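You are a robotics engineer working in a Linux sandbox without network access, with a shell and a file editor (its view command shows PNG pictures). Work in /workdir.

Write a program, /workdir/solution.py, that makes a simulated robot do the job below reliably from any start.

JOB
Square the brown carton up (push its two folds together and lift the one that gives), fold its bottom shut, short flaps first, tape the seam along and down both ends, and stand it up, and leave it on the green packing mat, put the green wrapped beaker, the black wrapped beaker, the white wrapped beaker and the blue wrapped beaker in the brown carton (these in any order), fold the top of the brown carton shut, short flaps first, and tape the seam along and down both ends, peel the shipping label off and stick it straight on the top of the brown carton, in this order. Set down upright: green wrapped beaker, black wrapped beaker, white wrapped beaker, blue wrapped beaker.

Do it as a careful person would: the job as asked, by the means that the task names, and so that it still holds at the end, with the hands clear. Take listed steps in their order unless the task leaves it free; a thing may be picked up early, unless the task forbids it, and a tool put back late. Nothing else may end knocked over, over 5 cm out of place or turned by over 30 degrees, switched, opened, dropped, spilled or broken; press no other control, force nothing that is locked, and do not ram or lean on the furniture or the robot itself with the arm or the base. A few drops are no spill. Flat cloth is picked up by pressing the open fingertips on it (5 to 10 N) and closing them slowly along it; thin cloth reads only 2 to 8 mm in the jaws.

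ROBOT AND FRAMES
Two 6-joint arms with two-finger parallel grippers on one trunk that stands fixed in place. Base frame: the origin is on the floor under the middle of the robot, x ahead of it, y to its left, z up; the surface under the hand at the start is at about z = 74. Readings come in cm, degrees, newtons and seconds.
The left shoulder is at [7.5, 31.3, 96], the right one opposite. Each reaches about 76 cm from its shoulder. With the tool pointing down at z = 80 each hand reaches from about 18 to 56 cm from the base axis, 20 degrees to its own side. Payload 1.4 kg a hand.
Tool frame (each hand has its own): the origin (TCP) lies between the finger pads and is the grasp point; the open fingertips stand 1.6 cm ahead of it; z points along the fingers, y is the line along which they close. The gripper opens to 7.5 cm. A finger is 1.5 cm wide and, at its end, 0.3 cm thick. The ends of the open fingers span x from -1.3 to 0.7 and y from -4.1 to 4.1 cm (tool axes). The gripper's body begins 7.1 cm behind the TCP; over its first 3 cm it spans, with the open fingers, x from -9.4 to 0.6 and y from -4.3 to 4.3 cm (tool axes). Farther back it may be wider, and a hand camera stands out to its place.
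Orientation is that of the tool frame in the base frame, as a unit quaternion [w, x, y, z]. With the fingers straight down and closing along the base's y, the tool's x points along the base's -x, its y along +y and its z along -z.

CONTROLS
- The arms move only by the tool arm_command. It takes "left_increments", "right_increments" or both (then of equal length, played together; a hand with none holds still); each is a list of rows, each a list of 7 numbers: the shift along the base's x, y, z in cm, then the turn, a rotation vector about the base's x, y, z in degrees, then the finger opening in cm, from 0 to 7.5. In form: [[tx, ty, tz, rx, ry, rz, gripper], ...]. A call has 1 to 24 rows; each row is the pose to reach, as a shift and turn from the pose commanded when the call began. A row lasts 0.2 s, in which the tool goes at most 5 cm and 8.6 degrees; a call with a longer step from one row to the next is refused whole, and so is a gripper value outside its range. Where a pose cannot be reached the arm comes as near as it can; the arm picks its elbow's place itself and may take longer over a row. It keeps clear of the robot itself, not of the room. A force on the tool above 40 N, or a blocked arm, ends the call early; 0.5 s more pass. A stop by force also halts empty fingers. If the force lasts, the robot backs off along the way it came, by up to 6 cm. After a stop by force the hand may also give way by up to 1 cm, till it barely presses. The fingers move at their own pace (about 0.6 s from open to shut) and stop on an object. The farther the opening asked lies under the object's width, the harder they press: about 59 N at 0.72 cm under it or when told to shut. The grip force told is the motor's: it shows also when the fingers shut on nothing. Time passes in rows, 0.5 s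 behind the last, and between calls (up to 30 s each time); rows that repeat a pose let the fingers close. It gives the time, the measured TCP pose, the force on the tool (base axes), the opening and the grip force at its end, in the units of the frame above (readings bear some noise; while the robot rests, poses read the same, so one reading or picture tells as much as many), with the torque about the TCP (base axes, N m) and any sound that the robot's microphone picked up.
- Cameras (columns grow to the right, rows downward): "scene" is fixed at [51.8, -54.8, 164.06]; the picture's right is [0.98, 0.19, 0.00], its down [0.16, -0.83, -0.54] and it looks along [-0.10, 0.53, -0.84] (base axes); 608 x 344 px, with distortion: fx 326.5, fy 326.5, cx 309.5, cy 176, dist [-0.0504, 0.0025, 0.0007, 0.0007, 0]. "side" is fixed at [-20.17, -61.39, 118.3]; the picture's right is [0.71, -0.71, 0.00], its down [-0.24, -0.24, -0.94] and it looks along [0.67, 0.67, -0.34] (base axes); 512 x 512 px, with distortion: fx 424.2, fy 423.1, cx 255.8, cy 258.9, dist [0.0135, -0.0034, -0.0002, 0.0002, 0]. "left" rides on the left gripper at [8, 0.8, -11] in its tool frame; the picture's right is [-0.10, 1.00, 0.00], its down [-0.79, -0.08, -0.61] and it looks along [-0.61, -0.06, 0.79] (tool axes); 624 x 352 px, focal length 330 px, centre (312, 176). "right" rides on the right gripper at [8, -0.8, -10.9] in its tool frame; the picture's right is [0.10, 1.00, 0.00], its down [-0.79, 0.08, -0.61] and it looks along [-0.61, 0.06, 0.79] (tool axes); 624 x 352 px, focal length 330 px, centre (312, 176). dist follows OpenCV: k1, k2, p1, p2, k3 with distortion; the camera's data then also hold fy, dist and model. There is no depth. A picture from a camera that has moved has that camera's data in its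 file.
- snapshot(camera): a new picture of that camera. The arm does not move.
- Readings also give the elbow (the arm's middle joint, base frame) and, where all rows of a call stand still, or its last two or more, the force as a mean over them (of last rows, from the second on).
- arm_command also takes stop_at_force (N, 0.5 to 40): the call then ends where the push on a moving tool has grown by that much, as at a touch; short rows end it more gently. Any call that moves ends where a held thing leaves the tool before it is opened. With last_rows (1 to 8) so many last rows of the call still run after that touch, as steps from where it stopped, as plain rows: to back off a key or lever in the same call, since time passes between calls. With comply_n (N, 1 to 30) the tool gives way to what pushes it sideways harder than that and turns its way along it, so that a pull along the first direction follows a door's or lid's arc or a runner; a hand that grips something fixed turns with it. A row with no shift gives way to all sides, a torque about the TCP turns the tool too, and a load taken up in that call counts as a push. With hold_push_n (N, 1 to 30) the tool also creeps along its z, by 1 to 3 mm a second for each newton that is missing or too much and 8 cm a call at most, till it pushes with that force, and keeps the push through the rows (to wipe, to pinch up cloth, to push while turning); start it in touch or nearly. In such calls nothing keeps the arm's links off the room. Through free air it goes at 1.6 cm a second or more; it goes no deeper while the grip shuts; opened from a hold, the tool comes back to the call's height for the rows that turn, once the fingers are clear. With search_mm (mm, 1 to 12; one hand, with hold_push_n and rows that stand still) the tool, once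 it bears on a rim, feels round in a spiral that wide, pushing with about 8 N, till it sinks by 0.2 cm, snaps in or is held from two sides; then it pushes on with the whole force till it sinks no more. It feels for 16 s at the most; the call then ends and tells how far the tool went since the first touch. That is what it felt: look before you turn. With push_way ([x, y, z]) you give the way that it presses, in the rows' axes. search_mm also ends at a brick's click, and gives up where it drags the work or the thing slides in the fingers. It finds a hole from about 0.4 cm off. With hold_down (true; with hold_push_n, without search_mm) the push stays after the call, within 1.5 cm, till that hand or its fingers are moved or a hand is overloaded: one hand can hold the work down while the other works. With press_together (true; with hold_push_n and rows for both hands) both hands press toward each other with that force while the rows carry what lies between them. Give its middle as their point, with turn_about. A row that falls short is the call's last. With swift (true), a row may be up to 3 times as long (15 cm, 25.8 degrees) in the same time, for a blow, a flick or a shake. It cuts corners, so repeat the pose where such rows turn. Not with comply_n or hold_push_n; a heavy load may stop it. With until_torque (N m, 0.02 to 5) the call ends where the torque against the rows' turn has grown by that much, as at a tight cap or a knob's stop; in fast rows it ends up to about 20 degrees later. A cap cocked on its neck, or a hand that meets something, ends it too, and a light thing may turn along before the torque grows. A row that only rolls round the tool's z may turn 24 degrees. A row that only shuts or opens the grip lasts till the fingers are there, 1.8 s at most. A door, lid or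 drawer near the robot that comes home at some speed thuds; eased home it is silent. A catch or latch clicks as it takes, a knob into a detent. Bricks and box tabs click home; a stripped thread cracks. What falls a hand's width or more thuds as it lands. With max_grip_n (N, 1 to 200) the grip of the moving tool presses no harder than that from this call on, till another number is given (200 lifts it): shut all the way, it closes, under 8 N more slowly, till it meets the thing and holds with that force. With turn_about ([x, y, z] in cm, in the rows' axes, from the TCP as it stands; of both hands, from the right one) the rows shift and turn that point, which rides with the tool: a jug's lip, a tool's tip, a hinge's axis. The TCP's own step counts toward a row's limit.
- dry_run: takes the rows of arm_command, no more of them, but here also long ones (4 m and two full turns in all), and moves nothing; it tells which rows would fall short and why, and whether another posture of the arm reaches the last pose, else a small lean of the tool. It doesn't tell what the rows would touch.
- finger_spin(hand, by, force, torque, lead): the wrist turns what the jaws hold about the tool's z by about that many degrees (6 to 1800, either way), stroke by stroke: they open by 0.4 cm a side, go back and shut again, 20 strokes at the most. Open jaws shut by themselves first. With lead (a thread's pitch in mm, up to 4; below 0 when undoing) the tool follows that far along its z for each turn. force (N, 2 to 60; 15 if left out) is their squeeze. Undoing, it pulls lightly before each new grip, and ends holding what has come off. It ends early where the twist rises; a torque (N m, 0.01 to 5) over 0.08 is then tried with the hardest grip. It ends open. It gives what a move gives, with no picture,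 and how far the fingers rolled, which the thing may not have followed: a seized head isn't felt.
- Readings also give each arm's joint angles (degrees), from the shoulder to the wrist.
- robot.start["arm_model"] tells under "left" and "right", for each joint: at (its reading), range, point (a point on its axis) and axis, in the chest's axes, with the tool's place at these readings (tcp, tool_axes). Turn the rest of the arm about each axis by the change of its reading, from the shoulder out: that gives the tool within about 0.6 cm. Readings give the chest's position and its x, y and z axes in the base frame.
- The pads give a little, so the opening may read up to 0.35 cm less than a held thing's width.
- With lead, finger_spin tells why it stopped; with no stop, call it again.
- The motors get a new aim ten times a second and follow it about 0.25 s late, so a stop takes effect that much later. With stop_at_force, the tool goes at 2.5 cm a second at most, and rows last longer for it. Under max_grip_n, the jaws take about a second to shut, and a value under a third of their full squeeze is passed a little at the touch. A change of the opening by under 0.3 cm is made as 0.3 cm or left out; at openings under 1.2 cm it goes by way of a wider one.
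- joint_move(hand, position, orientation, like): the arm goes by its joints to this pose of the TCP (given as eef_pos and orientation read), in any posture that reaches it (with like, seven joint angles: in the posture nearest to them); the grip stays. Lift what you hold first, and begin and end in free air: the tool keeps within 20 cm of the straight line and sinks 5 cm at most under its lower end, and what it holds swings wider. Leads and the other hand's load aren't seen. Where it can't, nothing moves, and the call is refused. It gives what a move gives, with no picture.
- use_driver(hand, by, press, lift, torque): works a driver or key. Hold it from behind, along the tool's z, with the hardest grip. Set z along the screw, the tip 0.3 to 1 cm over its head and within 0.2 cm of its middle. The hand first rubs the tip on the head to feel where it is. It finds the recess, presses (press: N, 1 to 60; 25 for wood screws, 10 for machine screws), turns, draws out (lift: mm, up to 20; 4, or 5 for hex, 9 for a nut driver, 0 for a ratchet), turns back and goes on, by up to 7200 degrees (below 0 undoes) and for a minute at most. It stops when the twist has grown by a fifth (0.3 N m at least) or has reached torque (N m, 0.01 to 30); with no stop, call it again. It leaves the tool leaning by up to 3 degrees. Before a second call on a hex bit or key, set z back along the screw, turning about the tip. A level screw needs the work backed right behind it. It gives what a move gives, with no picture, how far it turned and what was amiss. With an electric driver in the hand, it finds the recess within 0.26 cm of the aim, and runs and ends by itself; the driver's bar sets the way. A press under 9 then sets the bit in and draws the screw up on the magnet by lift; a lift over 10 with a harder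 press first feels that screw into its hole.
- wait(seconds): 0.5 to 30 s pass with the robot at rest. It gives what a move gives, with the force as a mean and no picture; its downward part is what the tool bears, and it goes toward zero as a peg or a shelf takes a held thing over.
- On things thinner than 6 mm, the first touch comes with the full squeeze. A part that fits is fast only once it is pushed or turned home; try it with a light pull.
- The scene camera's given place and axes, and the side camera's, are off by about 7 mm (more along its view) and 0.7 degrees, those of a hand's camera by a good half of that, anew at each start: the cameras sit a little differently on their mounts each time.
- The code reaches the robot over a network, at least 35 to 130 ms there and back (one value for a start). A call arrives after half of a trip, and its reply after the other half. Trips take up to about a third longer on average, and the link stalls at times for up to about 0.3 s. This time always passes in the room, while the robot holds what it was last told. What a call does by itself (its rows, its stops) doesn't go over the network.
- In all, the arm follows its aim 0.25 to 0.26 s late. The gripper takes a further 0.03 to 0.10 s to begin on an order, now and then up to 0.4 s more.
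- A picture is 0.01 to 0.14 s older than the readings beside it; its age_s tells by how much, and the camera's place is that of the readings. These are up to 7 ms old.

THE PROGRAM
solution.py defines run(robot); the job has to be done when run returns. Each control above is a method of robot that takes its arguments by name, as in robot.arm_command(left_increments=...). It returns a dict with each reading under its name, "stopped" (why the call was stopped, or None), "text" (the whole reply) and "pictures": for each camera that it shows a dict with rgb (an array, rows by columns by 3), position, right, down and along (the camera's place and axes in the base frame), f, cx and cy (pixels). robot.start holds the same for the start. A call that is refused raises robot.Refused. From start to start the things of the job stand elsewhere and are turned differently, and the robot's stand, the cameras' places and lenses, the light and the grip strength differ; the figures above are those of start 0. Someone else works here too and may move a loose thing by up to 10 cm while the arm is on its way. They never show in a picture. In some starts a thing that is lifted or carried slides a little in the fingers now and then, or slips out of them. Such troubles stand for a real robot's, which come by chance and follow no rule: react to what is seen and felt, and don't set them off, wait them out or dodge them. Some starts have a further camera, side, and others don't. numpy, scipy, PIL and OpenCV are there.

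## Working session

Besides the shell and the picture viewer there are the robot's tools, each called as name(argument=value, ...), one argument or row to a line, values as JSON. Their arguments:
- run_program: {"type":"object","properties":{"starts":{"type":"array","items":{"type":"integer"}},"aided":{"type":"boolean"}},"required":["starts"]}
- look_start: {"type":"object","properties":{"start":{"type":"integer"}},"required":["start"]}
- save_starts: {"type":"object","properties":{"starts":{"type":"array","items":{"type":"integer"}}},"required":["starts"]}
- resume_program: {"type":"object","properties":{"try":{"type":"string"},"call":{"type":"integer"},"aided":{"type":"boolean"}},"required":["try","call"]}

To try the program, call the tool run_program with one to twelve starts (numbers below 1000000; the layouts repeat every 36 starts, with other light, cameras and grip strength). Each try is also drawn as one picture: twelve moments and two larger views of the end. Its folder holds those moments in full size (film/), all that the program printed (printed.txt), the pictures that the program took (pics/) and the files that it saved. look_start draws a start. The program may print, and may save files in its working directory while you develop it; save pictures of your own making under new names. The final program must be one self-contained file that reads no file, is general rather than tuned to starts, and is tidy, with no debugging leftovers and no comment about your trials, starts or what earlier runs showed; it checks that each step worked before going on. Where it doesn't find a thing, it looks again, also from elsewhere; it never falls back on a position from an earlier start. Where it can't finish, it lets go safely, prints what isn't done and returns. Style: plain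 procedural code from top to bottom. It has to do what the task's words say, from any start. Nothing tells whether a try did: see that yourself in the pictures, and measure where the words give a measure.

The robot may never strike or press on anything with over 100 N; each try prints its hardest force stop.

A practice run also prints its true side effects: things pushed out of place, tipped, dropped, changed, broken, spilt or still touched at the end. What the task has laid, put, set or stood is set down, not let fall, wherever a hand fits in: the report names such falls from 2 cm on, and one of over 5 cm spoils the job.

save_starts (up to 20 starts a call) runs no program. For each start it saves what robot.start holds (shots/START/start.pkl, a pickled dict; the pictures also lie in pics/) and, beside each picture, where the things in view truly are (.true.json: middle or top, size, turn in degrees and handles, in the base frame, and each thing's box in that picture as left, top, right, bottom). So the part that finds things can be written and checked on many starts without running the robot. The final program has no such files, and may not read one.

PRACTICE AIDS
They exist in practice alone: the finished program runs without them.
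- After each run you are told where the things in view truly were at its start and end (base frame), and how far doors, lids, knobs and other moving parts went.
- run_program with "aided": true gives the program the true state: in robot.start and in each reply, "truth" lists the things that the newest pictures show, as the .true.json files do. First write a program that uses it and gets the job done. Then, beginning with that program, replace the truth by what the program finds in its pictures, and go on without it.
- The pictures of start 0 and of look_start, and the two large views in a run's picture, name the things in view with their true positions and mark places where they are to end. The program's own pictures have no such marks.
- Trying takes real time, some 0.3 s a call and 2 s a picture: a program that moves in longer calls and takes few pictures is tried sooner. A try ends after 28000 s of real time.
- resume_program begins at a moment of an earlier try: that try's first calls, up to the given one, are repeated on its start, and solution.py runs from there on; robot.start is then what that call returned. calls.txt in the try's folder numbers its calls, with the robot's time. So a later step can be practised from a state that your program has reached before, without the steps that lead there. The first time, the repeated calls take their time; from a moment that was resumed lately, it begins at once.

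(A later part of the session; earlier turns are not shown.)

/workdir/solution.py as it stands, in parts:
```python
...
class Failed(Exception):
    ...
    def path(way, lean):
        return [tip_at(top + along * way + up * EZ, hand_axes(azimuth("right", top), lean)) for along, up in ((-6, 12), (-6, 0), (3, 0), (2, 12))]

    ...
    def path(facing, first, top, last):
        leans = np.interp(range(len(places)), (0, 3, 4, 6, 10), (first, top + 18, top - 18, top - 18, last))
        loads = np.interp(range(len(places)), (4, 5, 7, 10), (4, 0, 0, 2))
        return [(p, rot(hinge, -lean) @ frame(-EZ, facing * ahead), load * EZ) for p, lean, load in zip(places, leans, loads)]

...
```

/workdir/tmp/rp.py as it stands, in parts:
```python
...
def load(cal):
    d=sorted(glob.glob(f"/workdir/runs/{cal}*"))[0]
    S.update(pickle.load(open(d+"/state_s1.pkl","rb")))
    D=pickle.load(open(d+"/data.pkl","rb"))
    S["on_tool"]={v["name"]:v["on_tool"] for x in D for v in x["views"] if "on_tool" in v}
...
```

```bash
cd /workdir; cmp solution.py tmp/final_v2.py && cmp solution.py runs/108_start223/solution.py && echo same; cat > tmp/v.py <<'EOF'
import glob,json,sys,cv2,numpy as np
END={212:(48,-11.9),213:(43.5,-12.8),214:(45.1,-11.5),215:(44.1,-18),216:(44.1,-11.2),217:(43.6,-10.3),218:(44.7,-12.7),219:(44,-11.2),220:(48.1,-12.5),221:(48.1,-11.4),222:(44.9,-11.5),223:(44,-10.6)}
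def crop(f,p,half):
    c=json.load(open(f[:-3]+"json")); im=cv2.imread(f); d=np.array(p)-c["position"]; z=d@c["along"]
    m=(c["cx"]+c["f"]*(d@c["right"])/z,c["cy"]+c["f"]*(d@c["down"])/z); h=int(half*c["f"]/z)
    return cv2.resize(cv2.getRectSubPix(im,(2*h,2*h),m),(250,250),interpolation=cv2.INTER_AREA)
ims=[]
for s,p in END.items():
    for cam in ("left","right"):
        f=sorted(glob.glob(f"/workdir/runs/108_start{s}/pics/*_{cam}.png"))[-1]
        im=cv2.resize(cv2.imread(f)[:260,82:542],(310,175),interpolation=cv2.INTER_AREA); cv2.putText(im,f"{s} {cam}",(3,14),0,0.5,(0,255,255),1); ims.append(im)
cv2.imwrite("/workdir/tmp/m.png",np.vstack([np.hstack(ims[k:k+6]) for k in range(0,len(ims),6)]))
EOF
python3 tmp/v.py
```

```text
same
```

View /workdir/tmp/m.png

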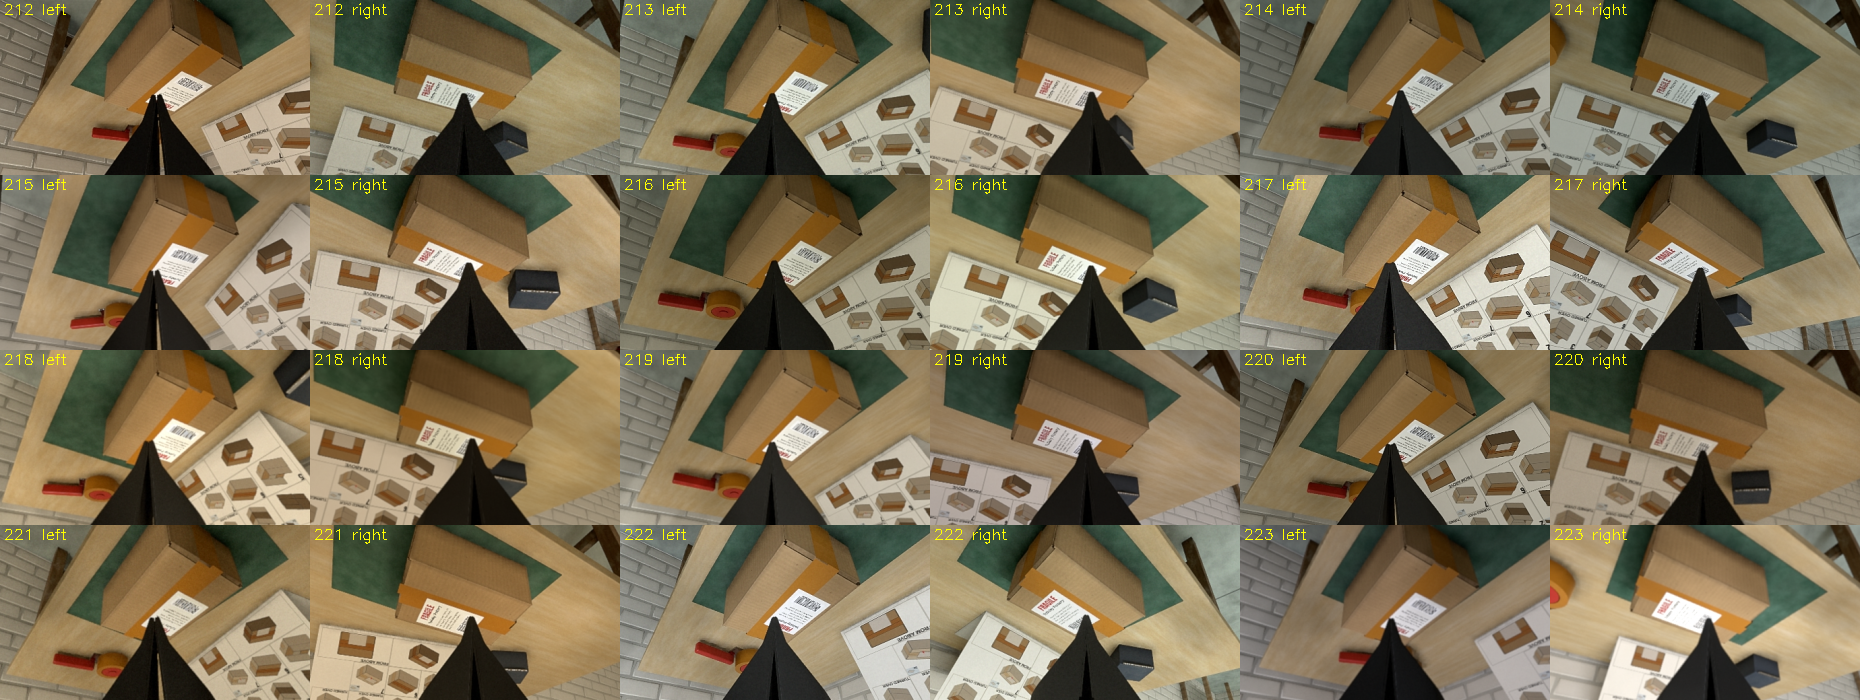

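View /workdir/runs/108_start216/film.png

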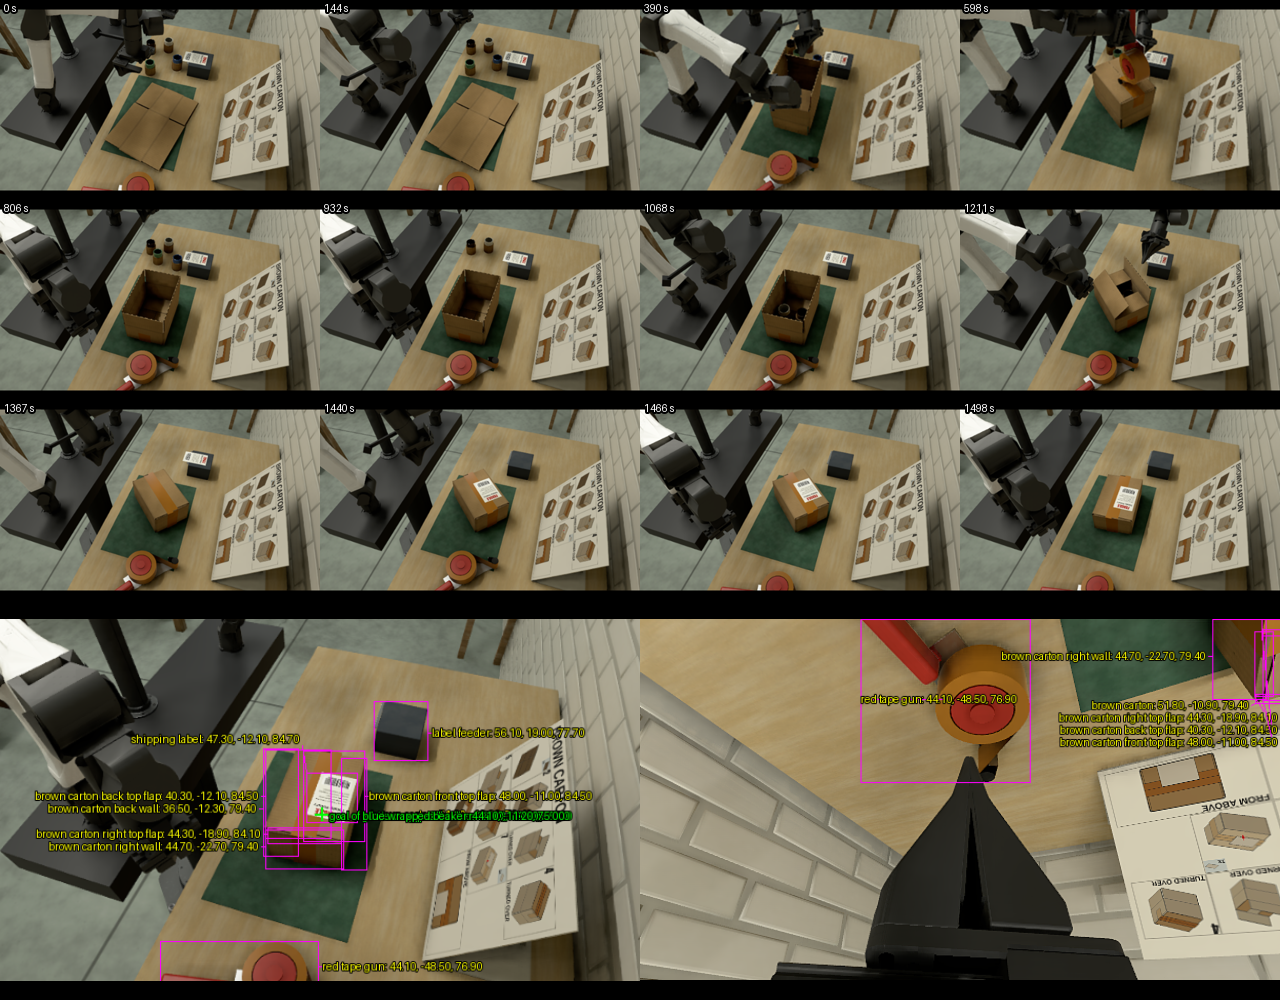

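```bash
cd /workdir && cmp solution.py tmp/final_v2.py && echo same && wc -l solution.py && python3 -m py_compile solution.py && echo compiled && ls runs | grep '^108' && ls runs/108_start212 runs/108_start212/film && ls runs/108_start212/pics | tail -20 && grep -n "open(\|np.load\|pickle\|imread\|imwrite\|truth" solution.py | head
```

```text
same
2057 solution.py
compiled
108_start212
108_start213
108_start214
108_start215
108_start216
108_start217
108_start218
108_start219
108_start220
108_start221
108_start222
108_start223
runs/108_start212:
calls.txt
film
film.png
pics
printed.txt
solution.py

runs/108_start212/film:
00_0s.png
01_198s.png
02_452s.png
03_711s.png
04_853s.png
05_1026s.png
06_1156s.png
07_1337s.png
08_1357s.png
09_1464s.png
10_1539s.png
11_1592s.png
738_right.json
738_right.png
739_scene.json
739_scene.png
747_right.json
747_right.png
748_scene.json
748_scene.png
751_left.json
751_left.png
752_right.json
752_right.png
753_scene.json
753_scene.png
759_left.json
759_left.png
761_right.json
761_right.png
762_scene.json
762_scene.png
```

```bash
cd /workdir && for s in $(seq 212 223); do echo "== $s"; tail -n 25 runs/108_start$s/printed.txt | cut -c1-200; done
```

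```text
== 212
Hitch: the blue beaker has been moved
Hitch: the green beaker has been moved
Hitch: the carton has been moved
The job is done.
== 213
Hitch: the tape gun slipped out
Hitch: the tape gun slipped out
Hitch: the white beaker slipped out
Hitch: a hand met something
The job is done.
== 214
Hitch: the carton has been moved
The job is done.
== 215
Hitch: the blue beaker slipped out
Hitch: the tape gun slipped out
The job is done.
== 216
The job is done.
== 217
Hitch: the tape gun slipped out
Hitch: the blue beaker slipped out
The job is done.
== 218
Hitch: the tape gun slipped out
Hitch: the green beaker slipped out
The job is done.
== 219
Hitch: the tape gun slipped out
The job is done.
== 220
The job is done.
== 221
The job is done.
== 222
The job is done.
== 223
The job is done.
```

```bash
cd /workdir && cmp solution.py runs/108_start212/solution.py && echo same_as_run && python3 - <<'E'
import glob, cv2, numpy as np, os
tiles=[]
for s in range(212,224):
    fs=sorted(glob.glob(f'runs/108_start{s}/pics/*_scene.png'), key=lambda f:int(os.path.basename(f).split('_')[0]))
    im=cv2.imread(fs[-1])
    hsv=cv2.cvtColor(im,cv2.COLOR_BGR2HSV)
    m=((hsv[...,0]>40)&(hsv[...,0]<90)&(hsv[...,1]>60)).astype(np.uint8)
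    n,l,st,c=cv2.connectedComponentsWithStats(cv2.morphologyEx(m,cv2.MORPH_CLOSE,np.ones((9,9),np.uint8)))
    k=1+np.argmax(st[1:,4]); x,y,w,h,_=st[k]
    cx,cy=x+w//2,y+h//2-5
    pad=cv2.copyMakeBorder(im,80,80,80,80,cv2.BORDER_CONSTANT)
    t=cv2.resize(pad[cy+80-50:cy+80+50,cx+80-55:cx+80+55],None,fx=4,fy=4,interpolation=cv2.INTER_CUBIC)
    cv2.putText(t,str(s),(5,25),0,0.8,(0,0,255),2)
    tiles.append(t)
cv2.imwrite('tmp/end_scene_108.png',np.vstack([np.hstack(tiles[i:i+4]) for i in (0,4,8)]))
E
```

```text
same_as_run
```

View /workdir/tmp/end_scene_108.png

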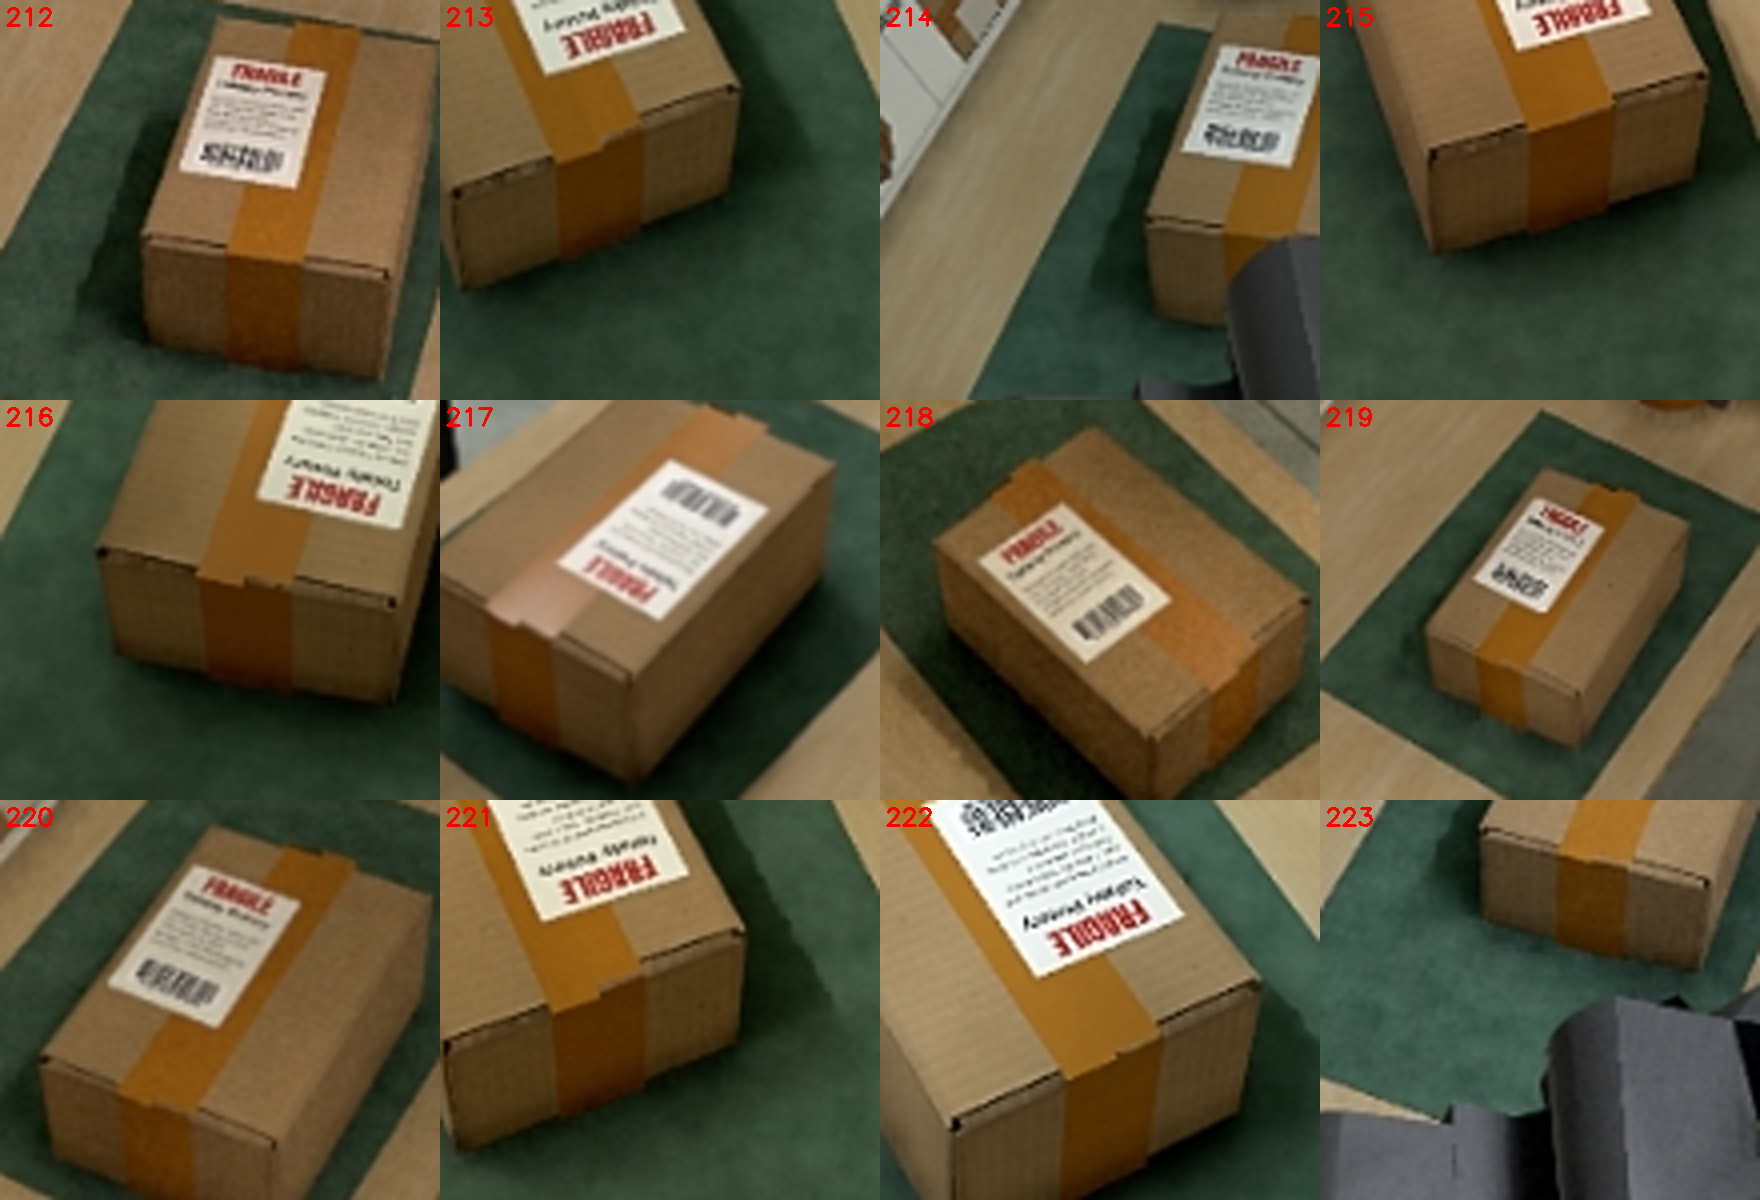

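```bash
cd /workdir && grep -n "^def " solution.py | tail -45 && sed -n '/^def run/,$p' solution.py | head -90 && head -5 runs/108_start216/calls.txt && grep -n -i "rip" runs/108_start216/calls.txt | head; ls runs/108_start216/film; ls runs/108_start216/pics | grep scene.png | sort -n | tr '\n' ' '
```

```text
1476:def heading_of_gun(gun):
1480:def between(first, last, share):
1485:def take_gun(gun, waypoint, rest, force=200):
1495:def turn_gun(gun, goal):
1511:def pull_gun(gun, goal):
1528:def tip_gun(gun, goal):
1543:def flip_gun(gun):
1571:def upright_gun(roller, way, tilt):
1577:def raising(lying, upright):
1584:def pinning(top, heading, force, gap=0.0, along=0.0):
1590:def tape_seam(top, heading, grip):
1645:def standing(beakers):
1649:def round_beaker(foot, heading, lean, up=0.0, down=0.0):
1654:def best_hold(hand, foot, lean, things):
1662:def bring_beaker(hand, colour, spot, things):
1684:def by_rim(foot, roll, side, up=0.0, down=0.0):
1690:def seat_beaker(colour, middle, heading, seat):
1727:def feeder():
1732:def pinching(edge, way, tilt, opening=0.0, depth=1.3):
1738:def peel_label(middle, heading):
1755:def stick_label(top, heading):
1791:def look_round():
1807:def free_spot(candidates, things):
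1812:def other_beakers(colour):
1816:def move_beaker(colour, spots, things):
1826:def in_the_way(foot):
1834:def make_room():
1844:def square_up():
1864:def place_carton(place, goal_heading, slack=2.0, swivel=6.0):
1878:def quarter_turn(shape, after, offset=0.0, squeeze=6.0):
1893:def bring_gun(goal, slack):
1910:def ready_gun():
1917:def hold_and_tape(hinges):
1924:def seal(hinges, near_done, ajar, shut):
1942:def fold_bottom():
1954:def tape_bottom():
1958:def stand_up():
1965:def fill():
1988:def top_flaps_in():
1994:def fold_top():
2003:def tape_top():
2007:def label_carton():
2020:def tidy_up():
2032:def let_go():
2047:def run(robot):
def run(robot):
    begin(robot)
    for done, (stage, _) in enumerate(STAGES):
        try:
            stage()
        except Exception as trouble:
            let_go()
            print("Stopped: %s." % trouble)
            print("Not done: %s." % "; ".join(words for _, words in STAGES[done:]))
            return
    print("The job is done.")
1 3.6 s arm_command
2 7.0 s arm_command
3 7.1 s snapshot
4 10.5 s arm_command
5 13.5 s arm_command
00_0s.png
01_144s.png
02_390s.png
03_598s.png
04_806s.png
05_932s.png
06_1068s.png
07_1211s.png
08_1367s.png
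09_1440s.png
10_1466s.png
11_1498s.png
000_scene.png 004_scene.png 074_scene.png 083_scene.png 089_scene.png 093_scene.png 108_scene.png 116_scene.png 120_scene.png 145_scene.png 149_scene.png 163_scene.png 166_scene.png 170_scene.png 180_scene.png 185_scene.png 194_scene.png 198_scene.png 224_scene.png 228_scene.png 237_scene.png 241_scene.png 275_scene.png 278_scene.png 282_scene.png 287_scene.png 328_scene.png 332_scene.png 341_scene.png 345_scene.png 357_scene.png 361_scene.png 373_scene.png 377_scene.png 385_scene.png 393_scene.png 405_scene.png 414_scene.png 423_scene.png 435_scene.png 444_scene.png 453_scene.png 465_scene.png 474_scene.png 483_scene.png 495_scene.png 504_scene.png 515_scene.png 519_scene.png 555_scene.png 559_scene.png 570_scene.png 574_scene.png 594_scene.png 597_scene.png 601_scene.png 606_scene.png 644_scene.png 647_scene.png 650_scene.png 671_scene.png 674_scene.png 678_scene.png 687_scene.png 692_scene.png 701_scene.png 
```

```bash
cd /workdir && python3 - <<'E'
import glob, cv2, numpy as np, os
tiles=[]
for s in range(212,224):
    fs=sorted(glob.glob(f'runs/108_start{s}/pics/*_scene.png'), key=lambda f:int(os.path.basename(f).split('_')[0]))
    im0=cv2.imread(fs[-1]); hsv=cv2.cvtColor(im0,cv2.COLOR_BGR2HSV)
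    m=((hsv[...,0]>40)&(hsv[...,0]<90)&(hsv[...,1]>60)).astype(np.uint8)
    n,l,st,c=cv2.connectedComponentsWithStats(cv2.morphologyEx(m,cv2.MORPH_CLOSE,np.ones((9,9),np.uint8)))
    k=1+np.argmax(st[1:,4]); x,y,w,h,_=st[k]
    cx,cy=x+w//2,y+h//2-15
    row=[]
    for f in fs:
        i=int(os.path.basename(f).split('_')[0])
        if 265<=i<=400:
            pad=cv2.copyMakeBorder(cv2.imread(f),120,120,120,120,cv2.BORDER_CONSTANT)
            t=pad[cy+120-75:cy+120+75,cx+120-75:cx+120+75].copy()
            cv2.putText(t,f'{s}/{i}',(2,12),0,0.4,(0,0,255),1); row.append(t)
    row=row[:12]+[np.zeros((150,150,3),np.uint8)]*(12-len(row[:12]))
    tiles.append(np.hstack(row))
cv2.imwrite('tmp/bottom_108.png',np.vstack(tiles))
E
```

```text
(no output)
```

View /workdir/tmp/bottom_108.png

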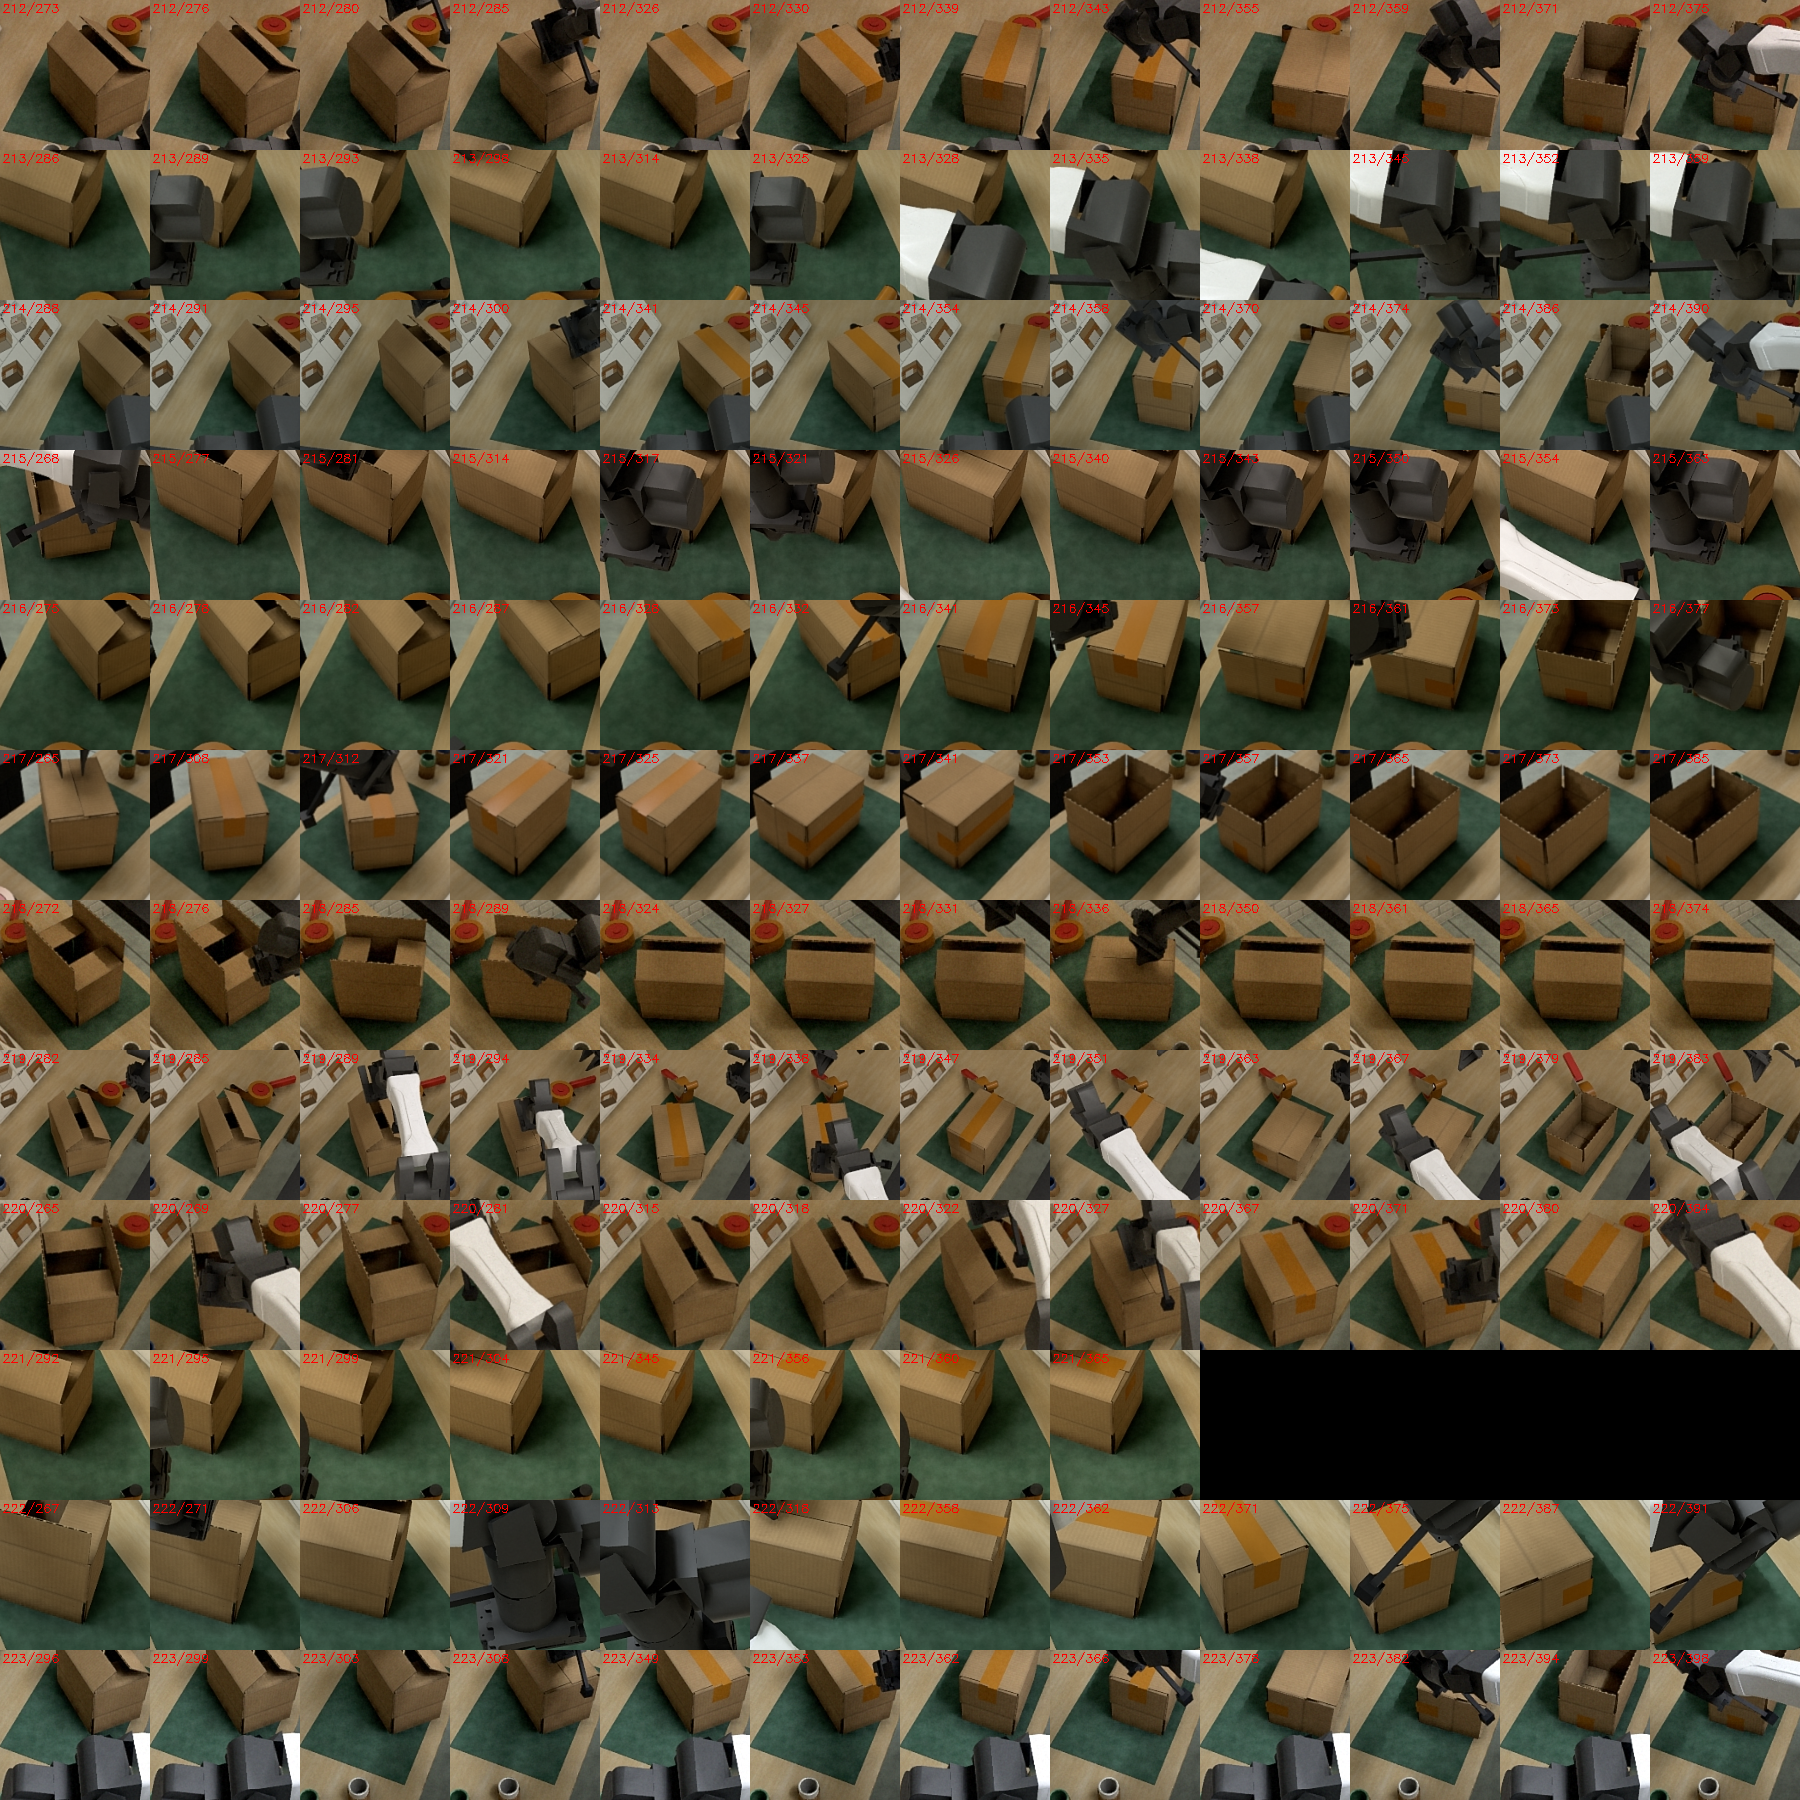

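```bash
cd /workdir && python3 - <<'E'
import glob, cv2, numpy as np, os
tiles=[]
for s,lo in ((213,385),(215,375),(218,385),(221,340)):
    fs=sorted(glob.glob(f'runs/108_start{s}/pics/*_scene.png'), key=lambda f:int(os.path.basename(f).split('_')[0]))
    im0=cv2.imread(fs[-1]); hsv=cv2.cvtColor(im0,cv2.COLOR_BGR2HSV)
    m=((hsv[...,0]>40)&(hsv[...,0]<90)&(hsv[...,1]>60)).astype(np.uint8)
    n,l,st,c=cv2.connectedComponentsWithStats(cv2.morphologyEx(m,cv2.MORPH_CLOSE,np.ones((9,9),np.uint8)))
    k=1+np.argmax(st[1:,4]); x,y,w,h,_=st[k]
    cx,cy=x+w//2-(25 if s!=218 else 0),y+h//2-(60 if s!=218 else 20)
    row=[]
    for f in fs:
        i=int(os.path.basename(f).split('_')[0])
        if i>=lo:
            pad=cv2.copyMakeBorder(cv2.imread(f),160,160,160,160,cv2.BORDER_CONSTANT)
            t=pad[cy+160-100:cy+160+100,cx+160-110:cx+160+110].copy()
            cv2.putText(t,f'{s}/{i}',(2,12),0,0.45,(0,0,255),1); row.append(t)
    row=row[:16]
    tiles+= [np.hstack(row[:8]),np.hstack(row[8:16])]
cv2.imwrite('tmp/bottom_108b.png',np.vstack(tiles))
E
```

```text
(no output)
```

View /workdir/tmp/bottom_108b.png

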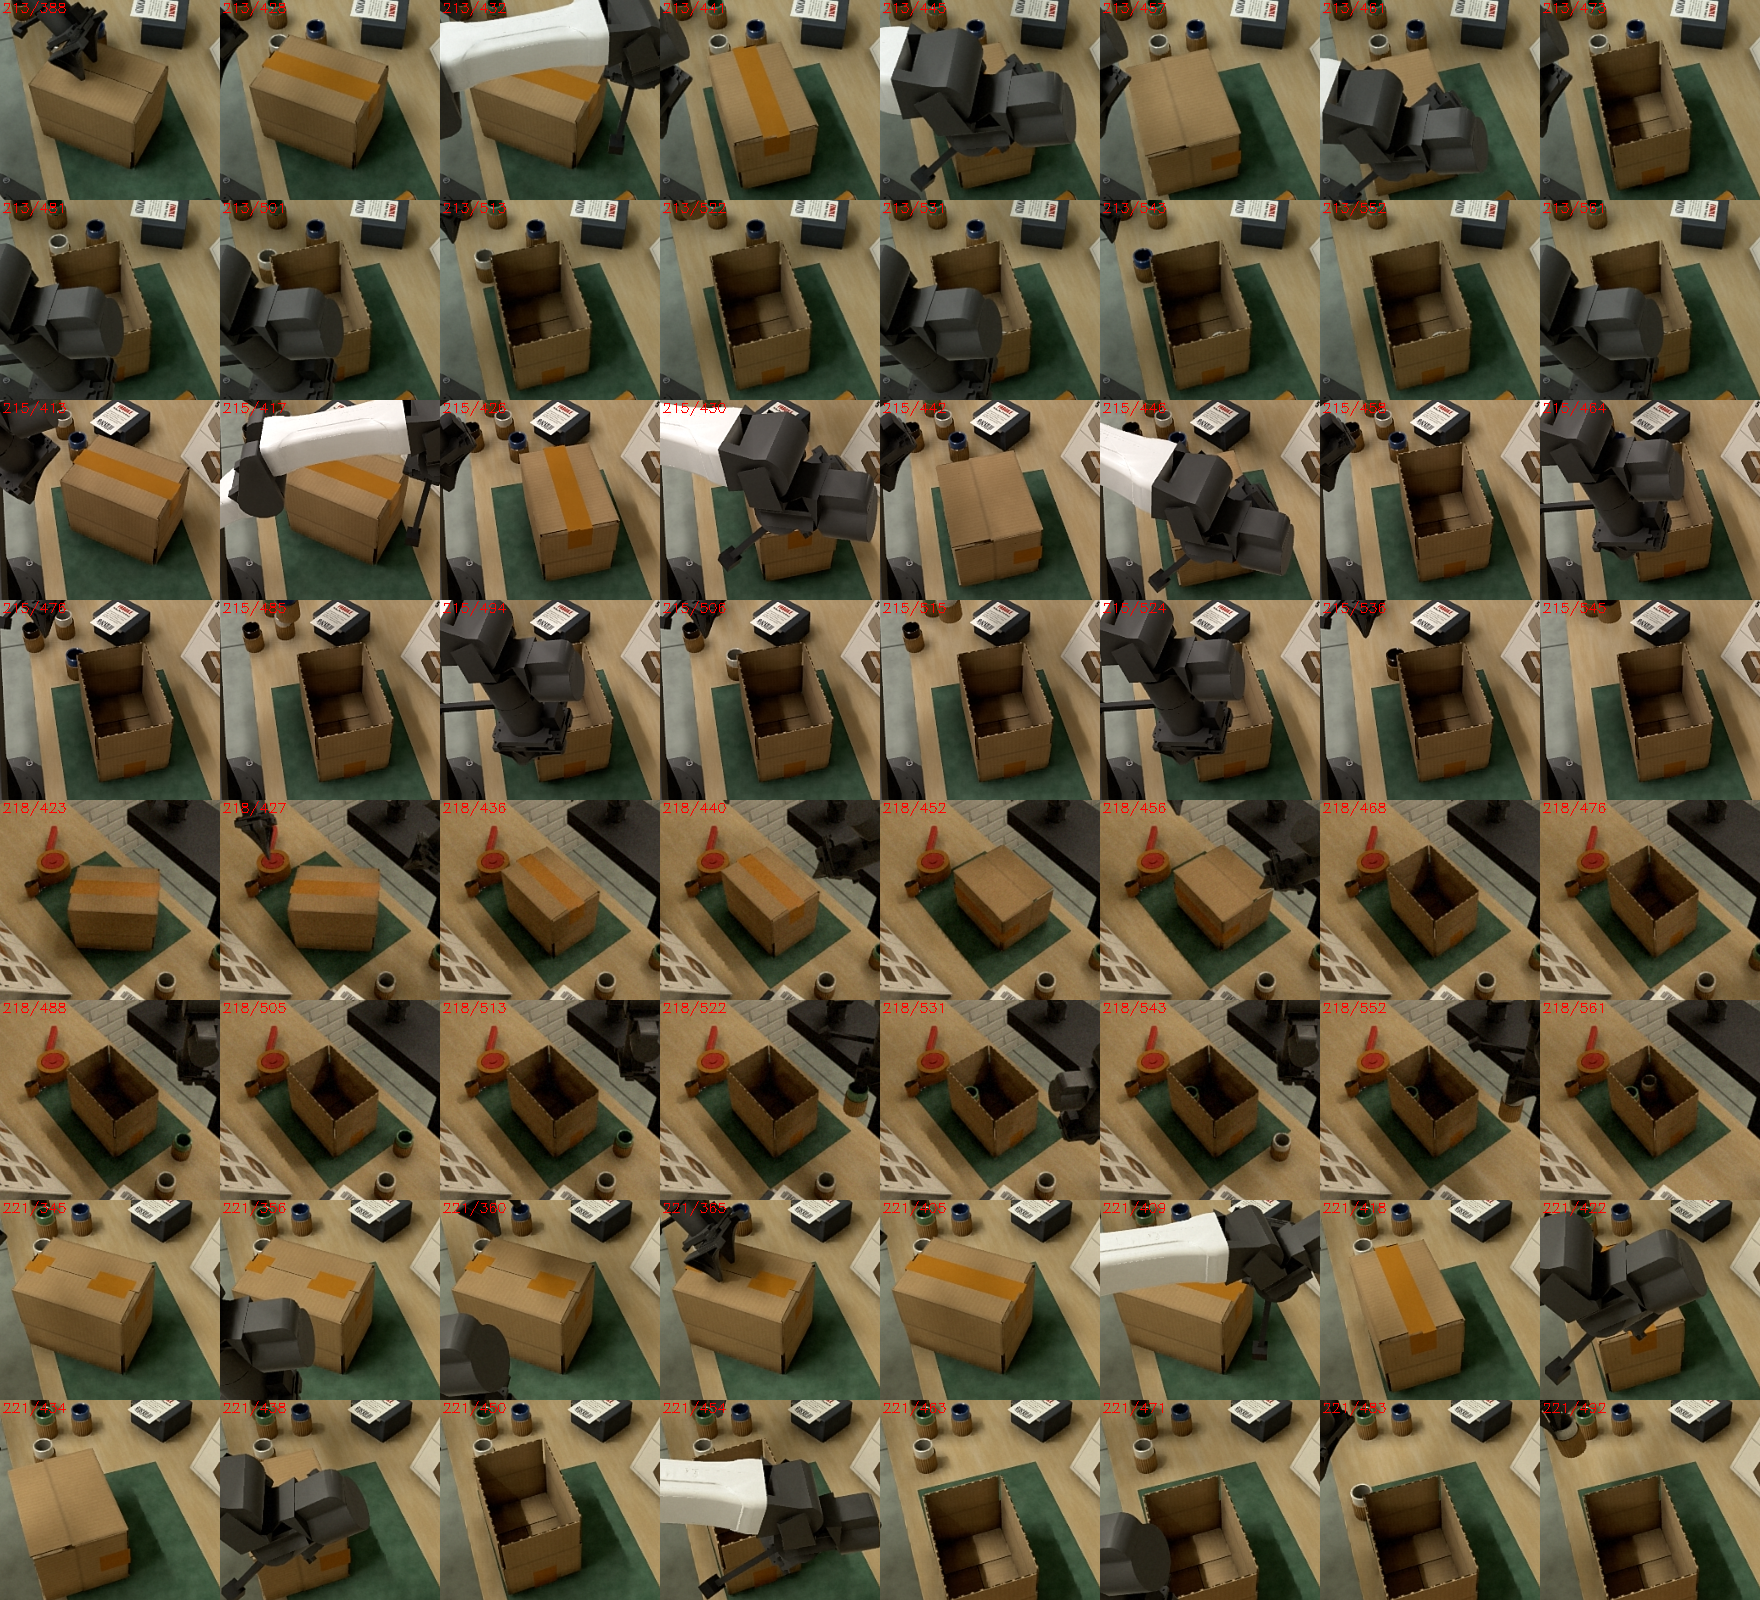

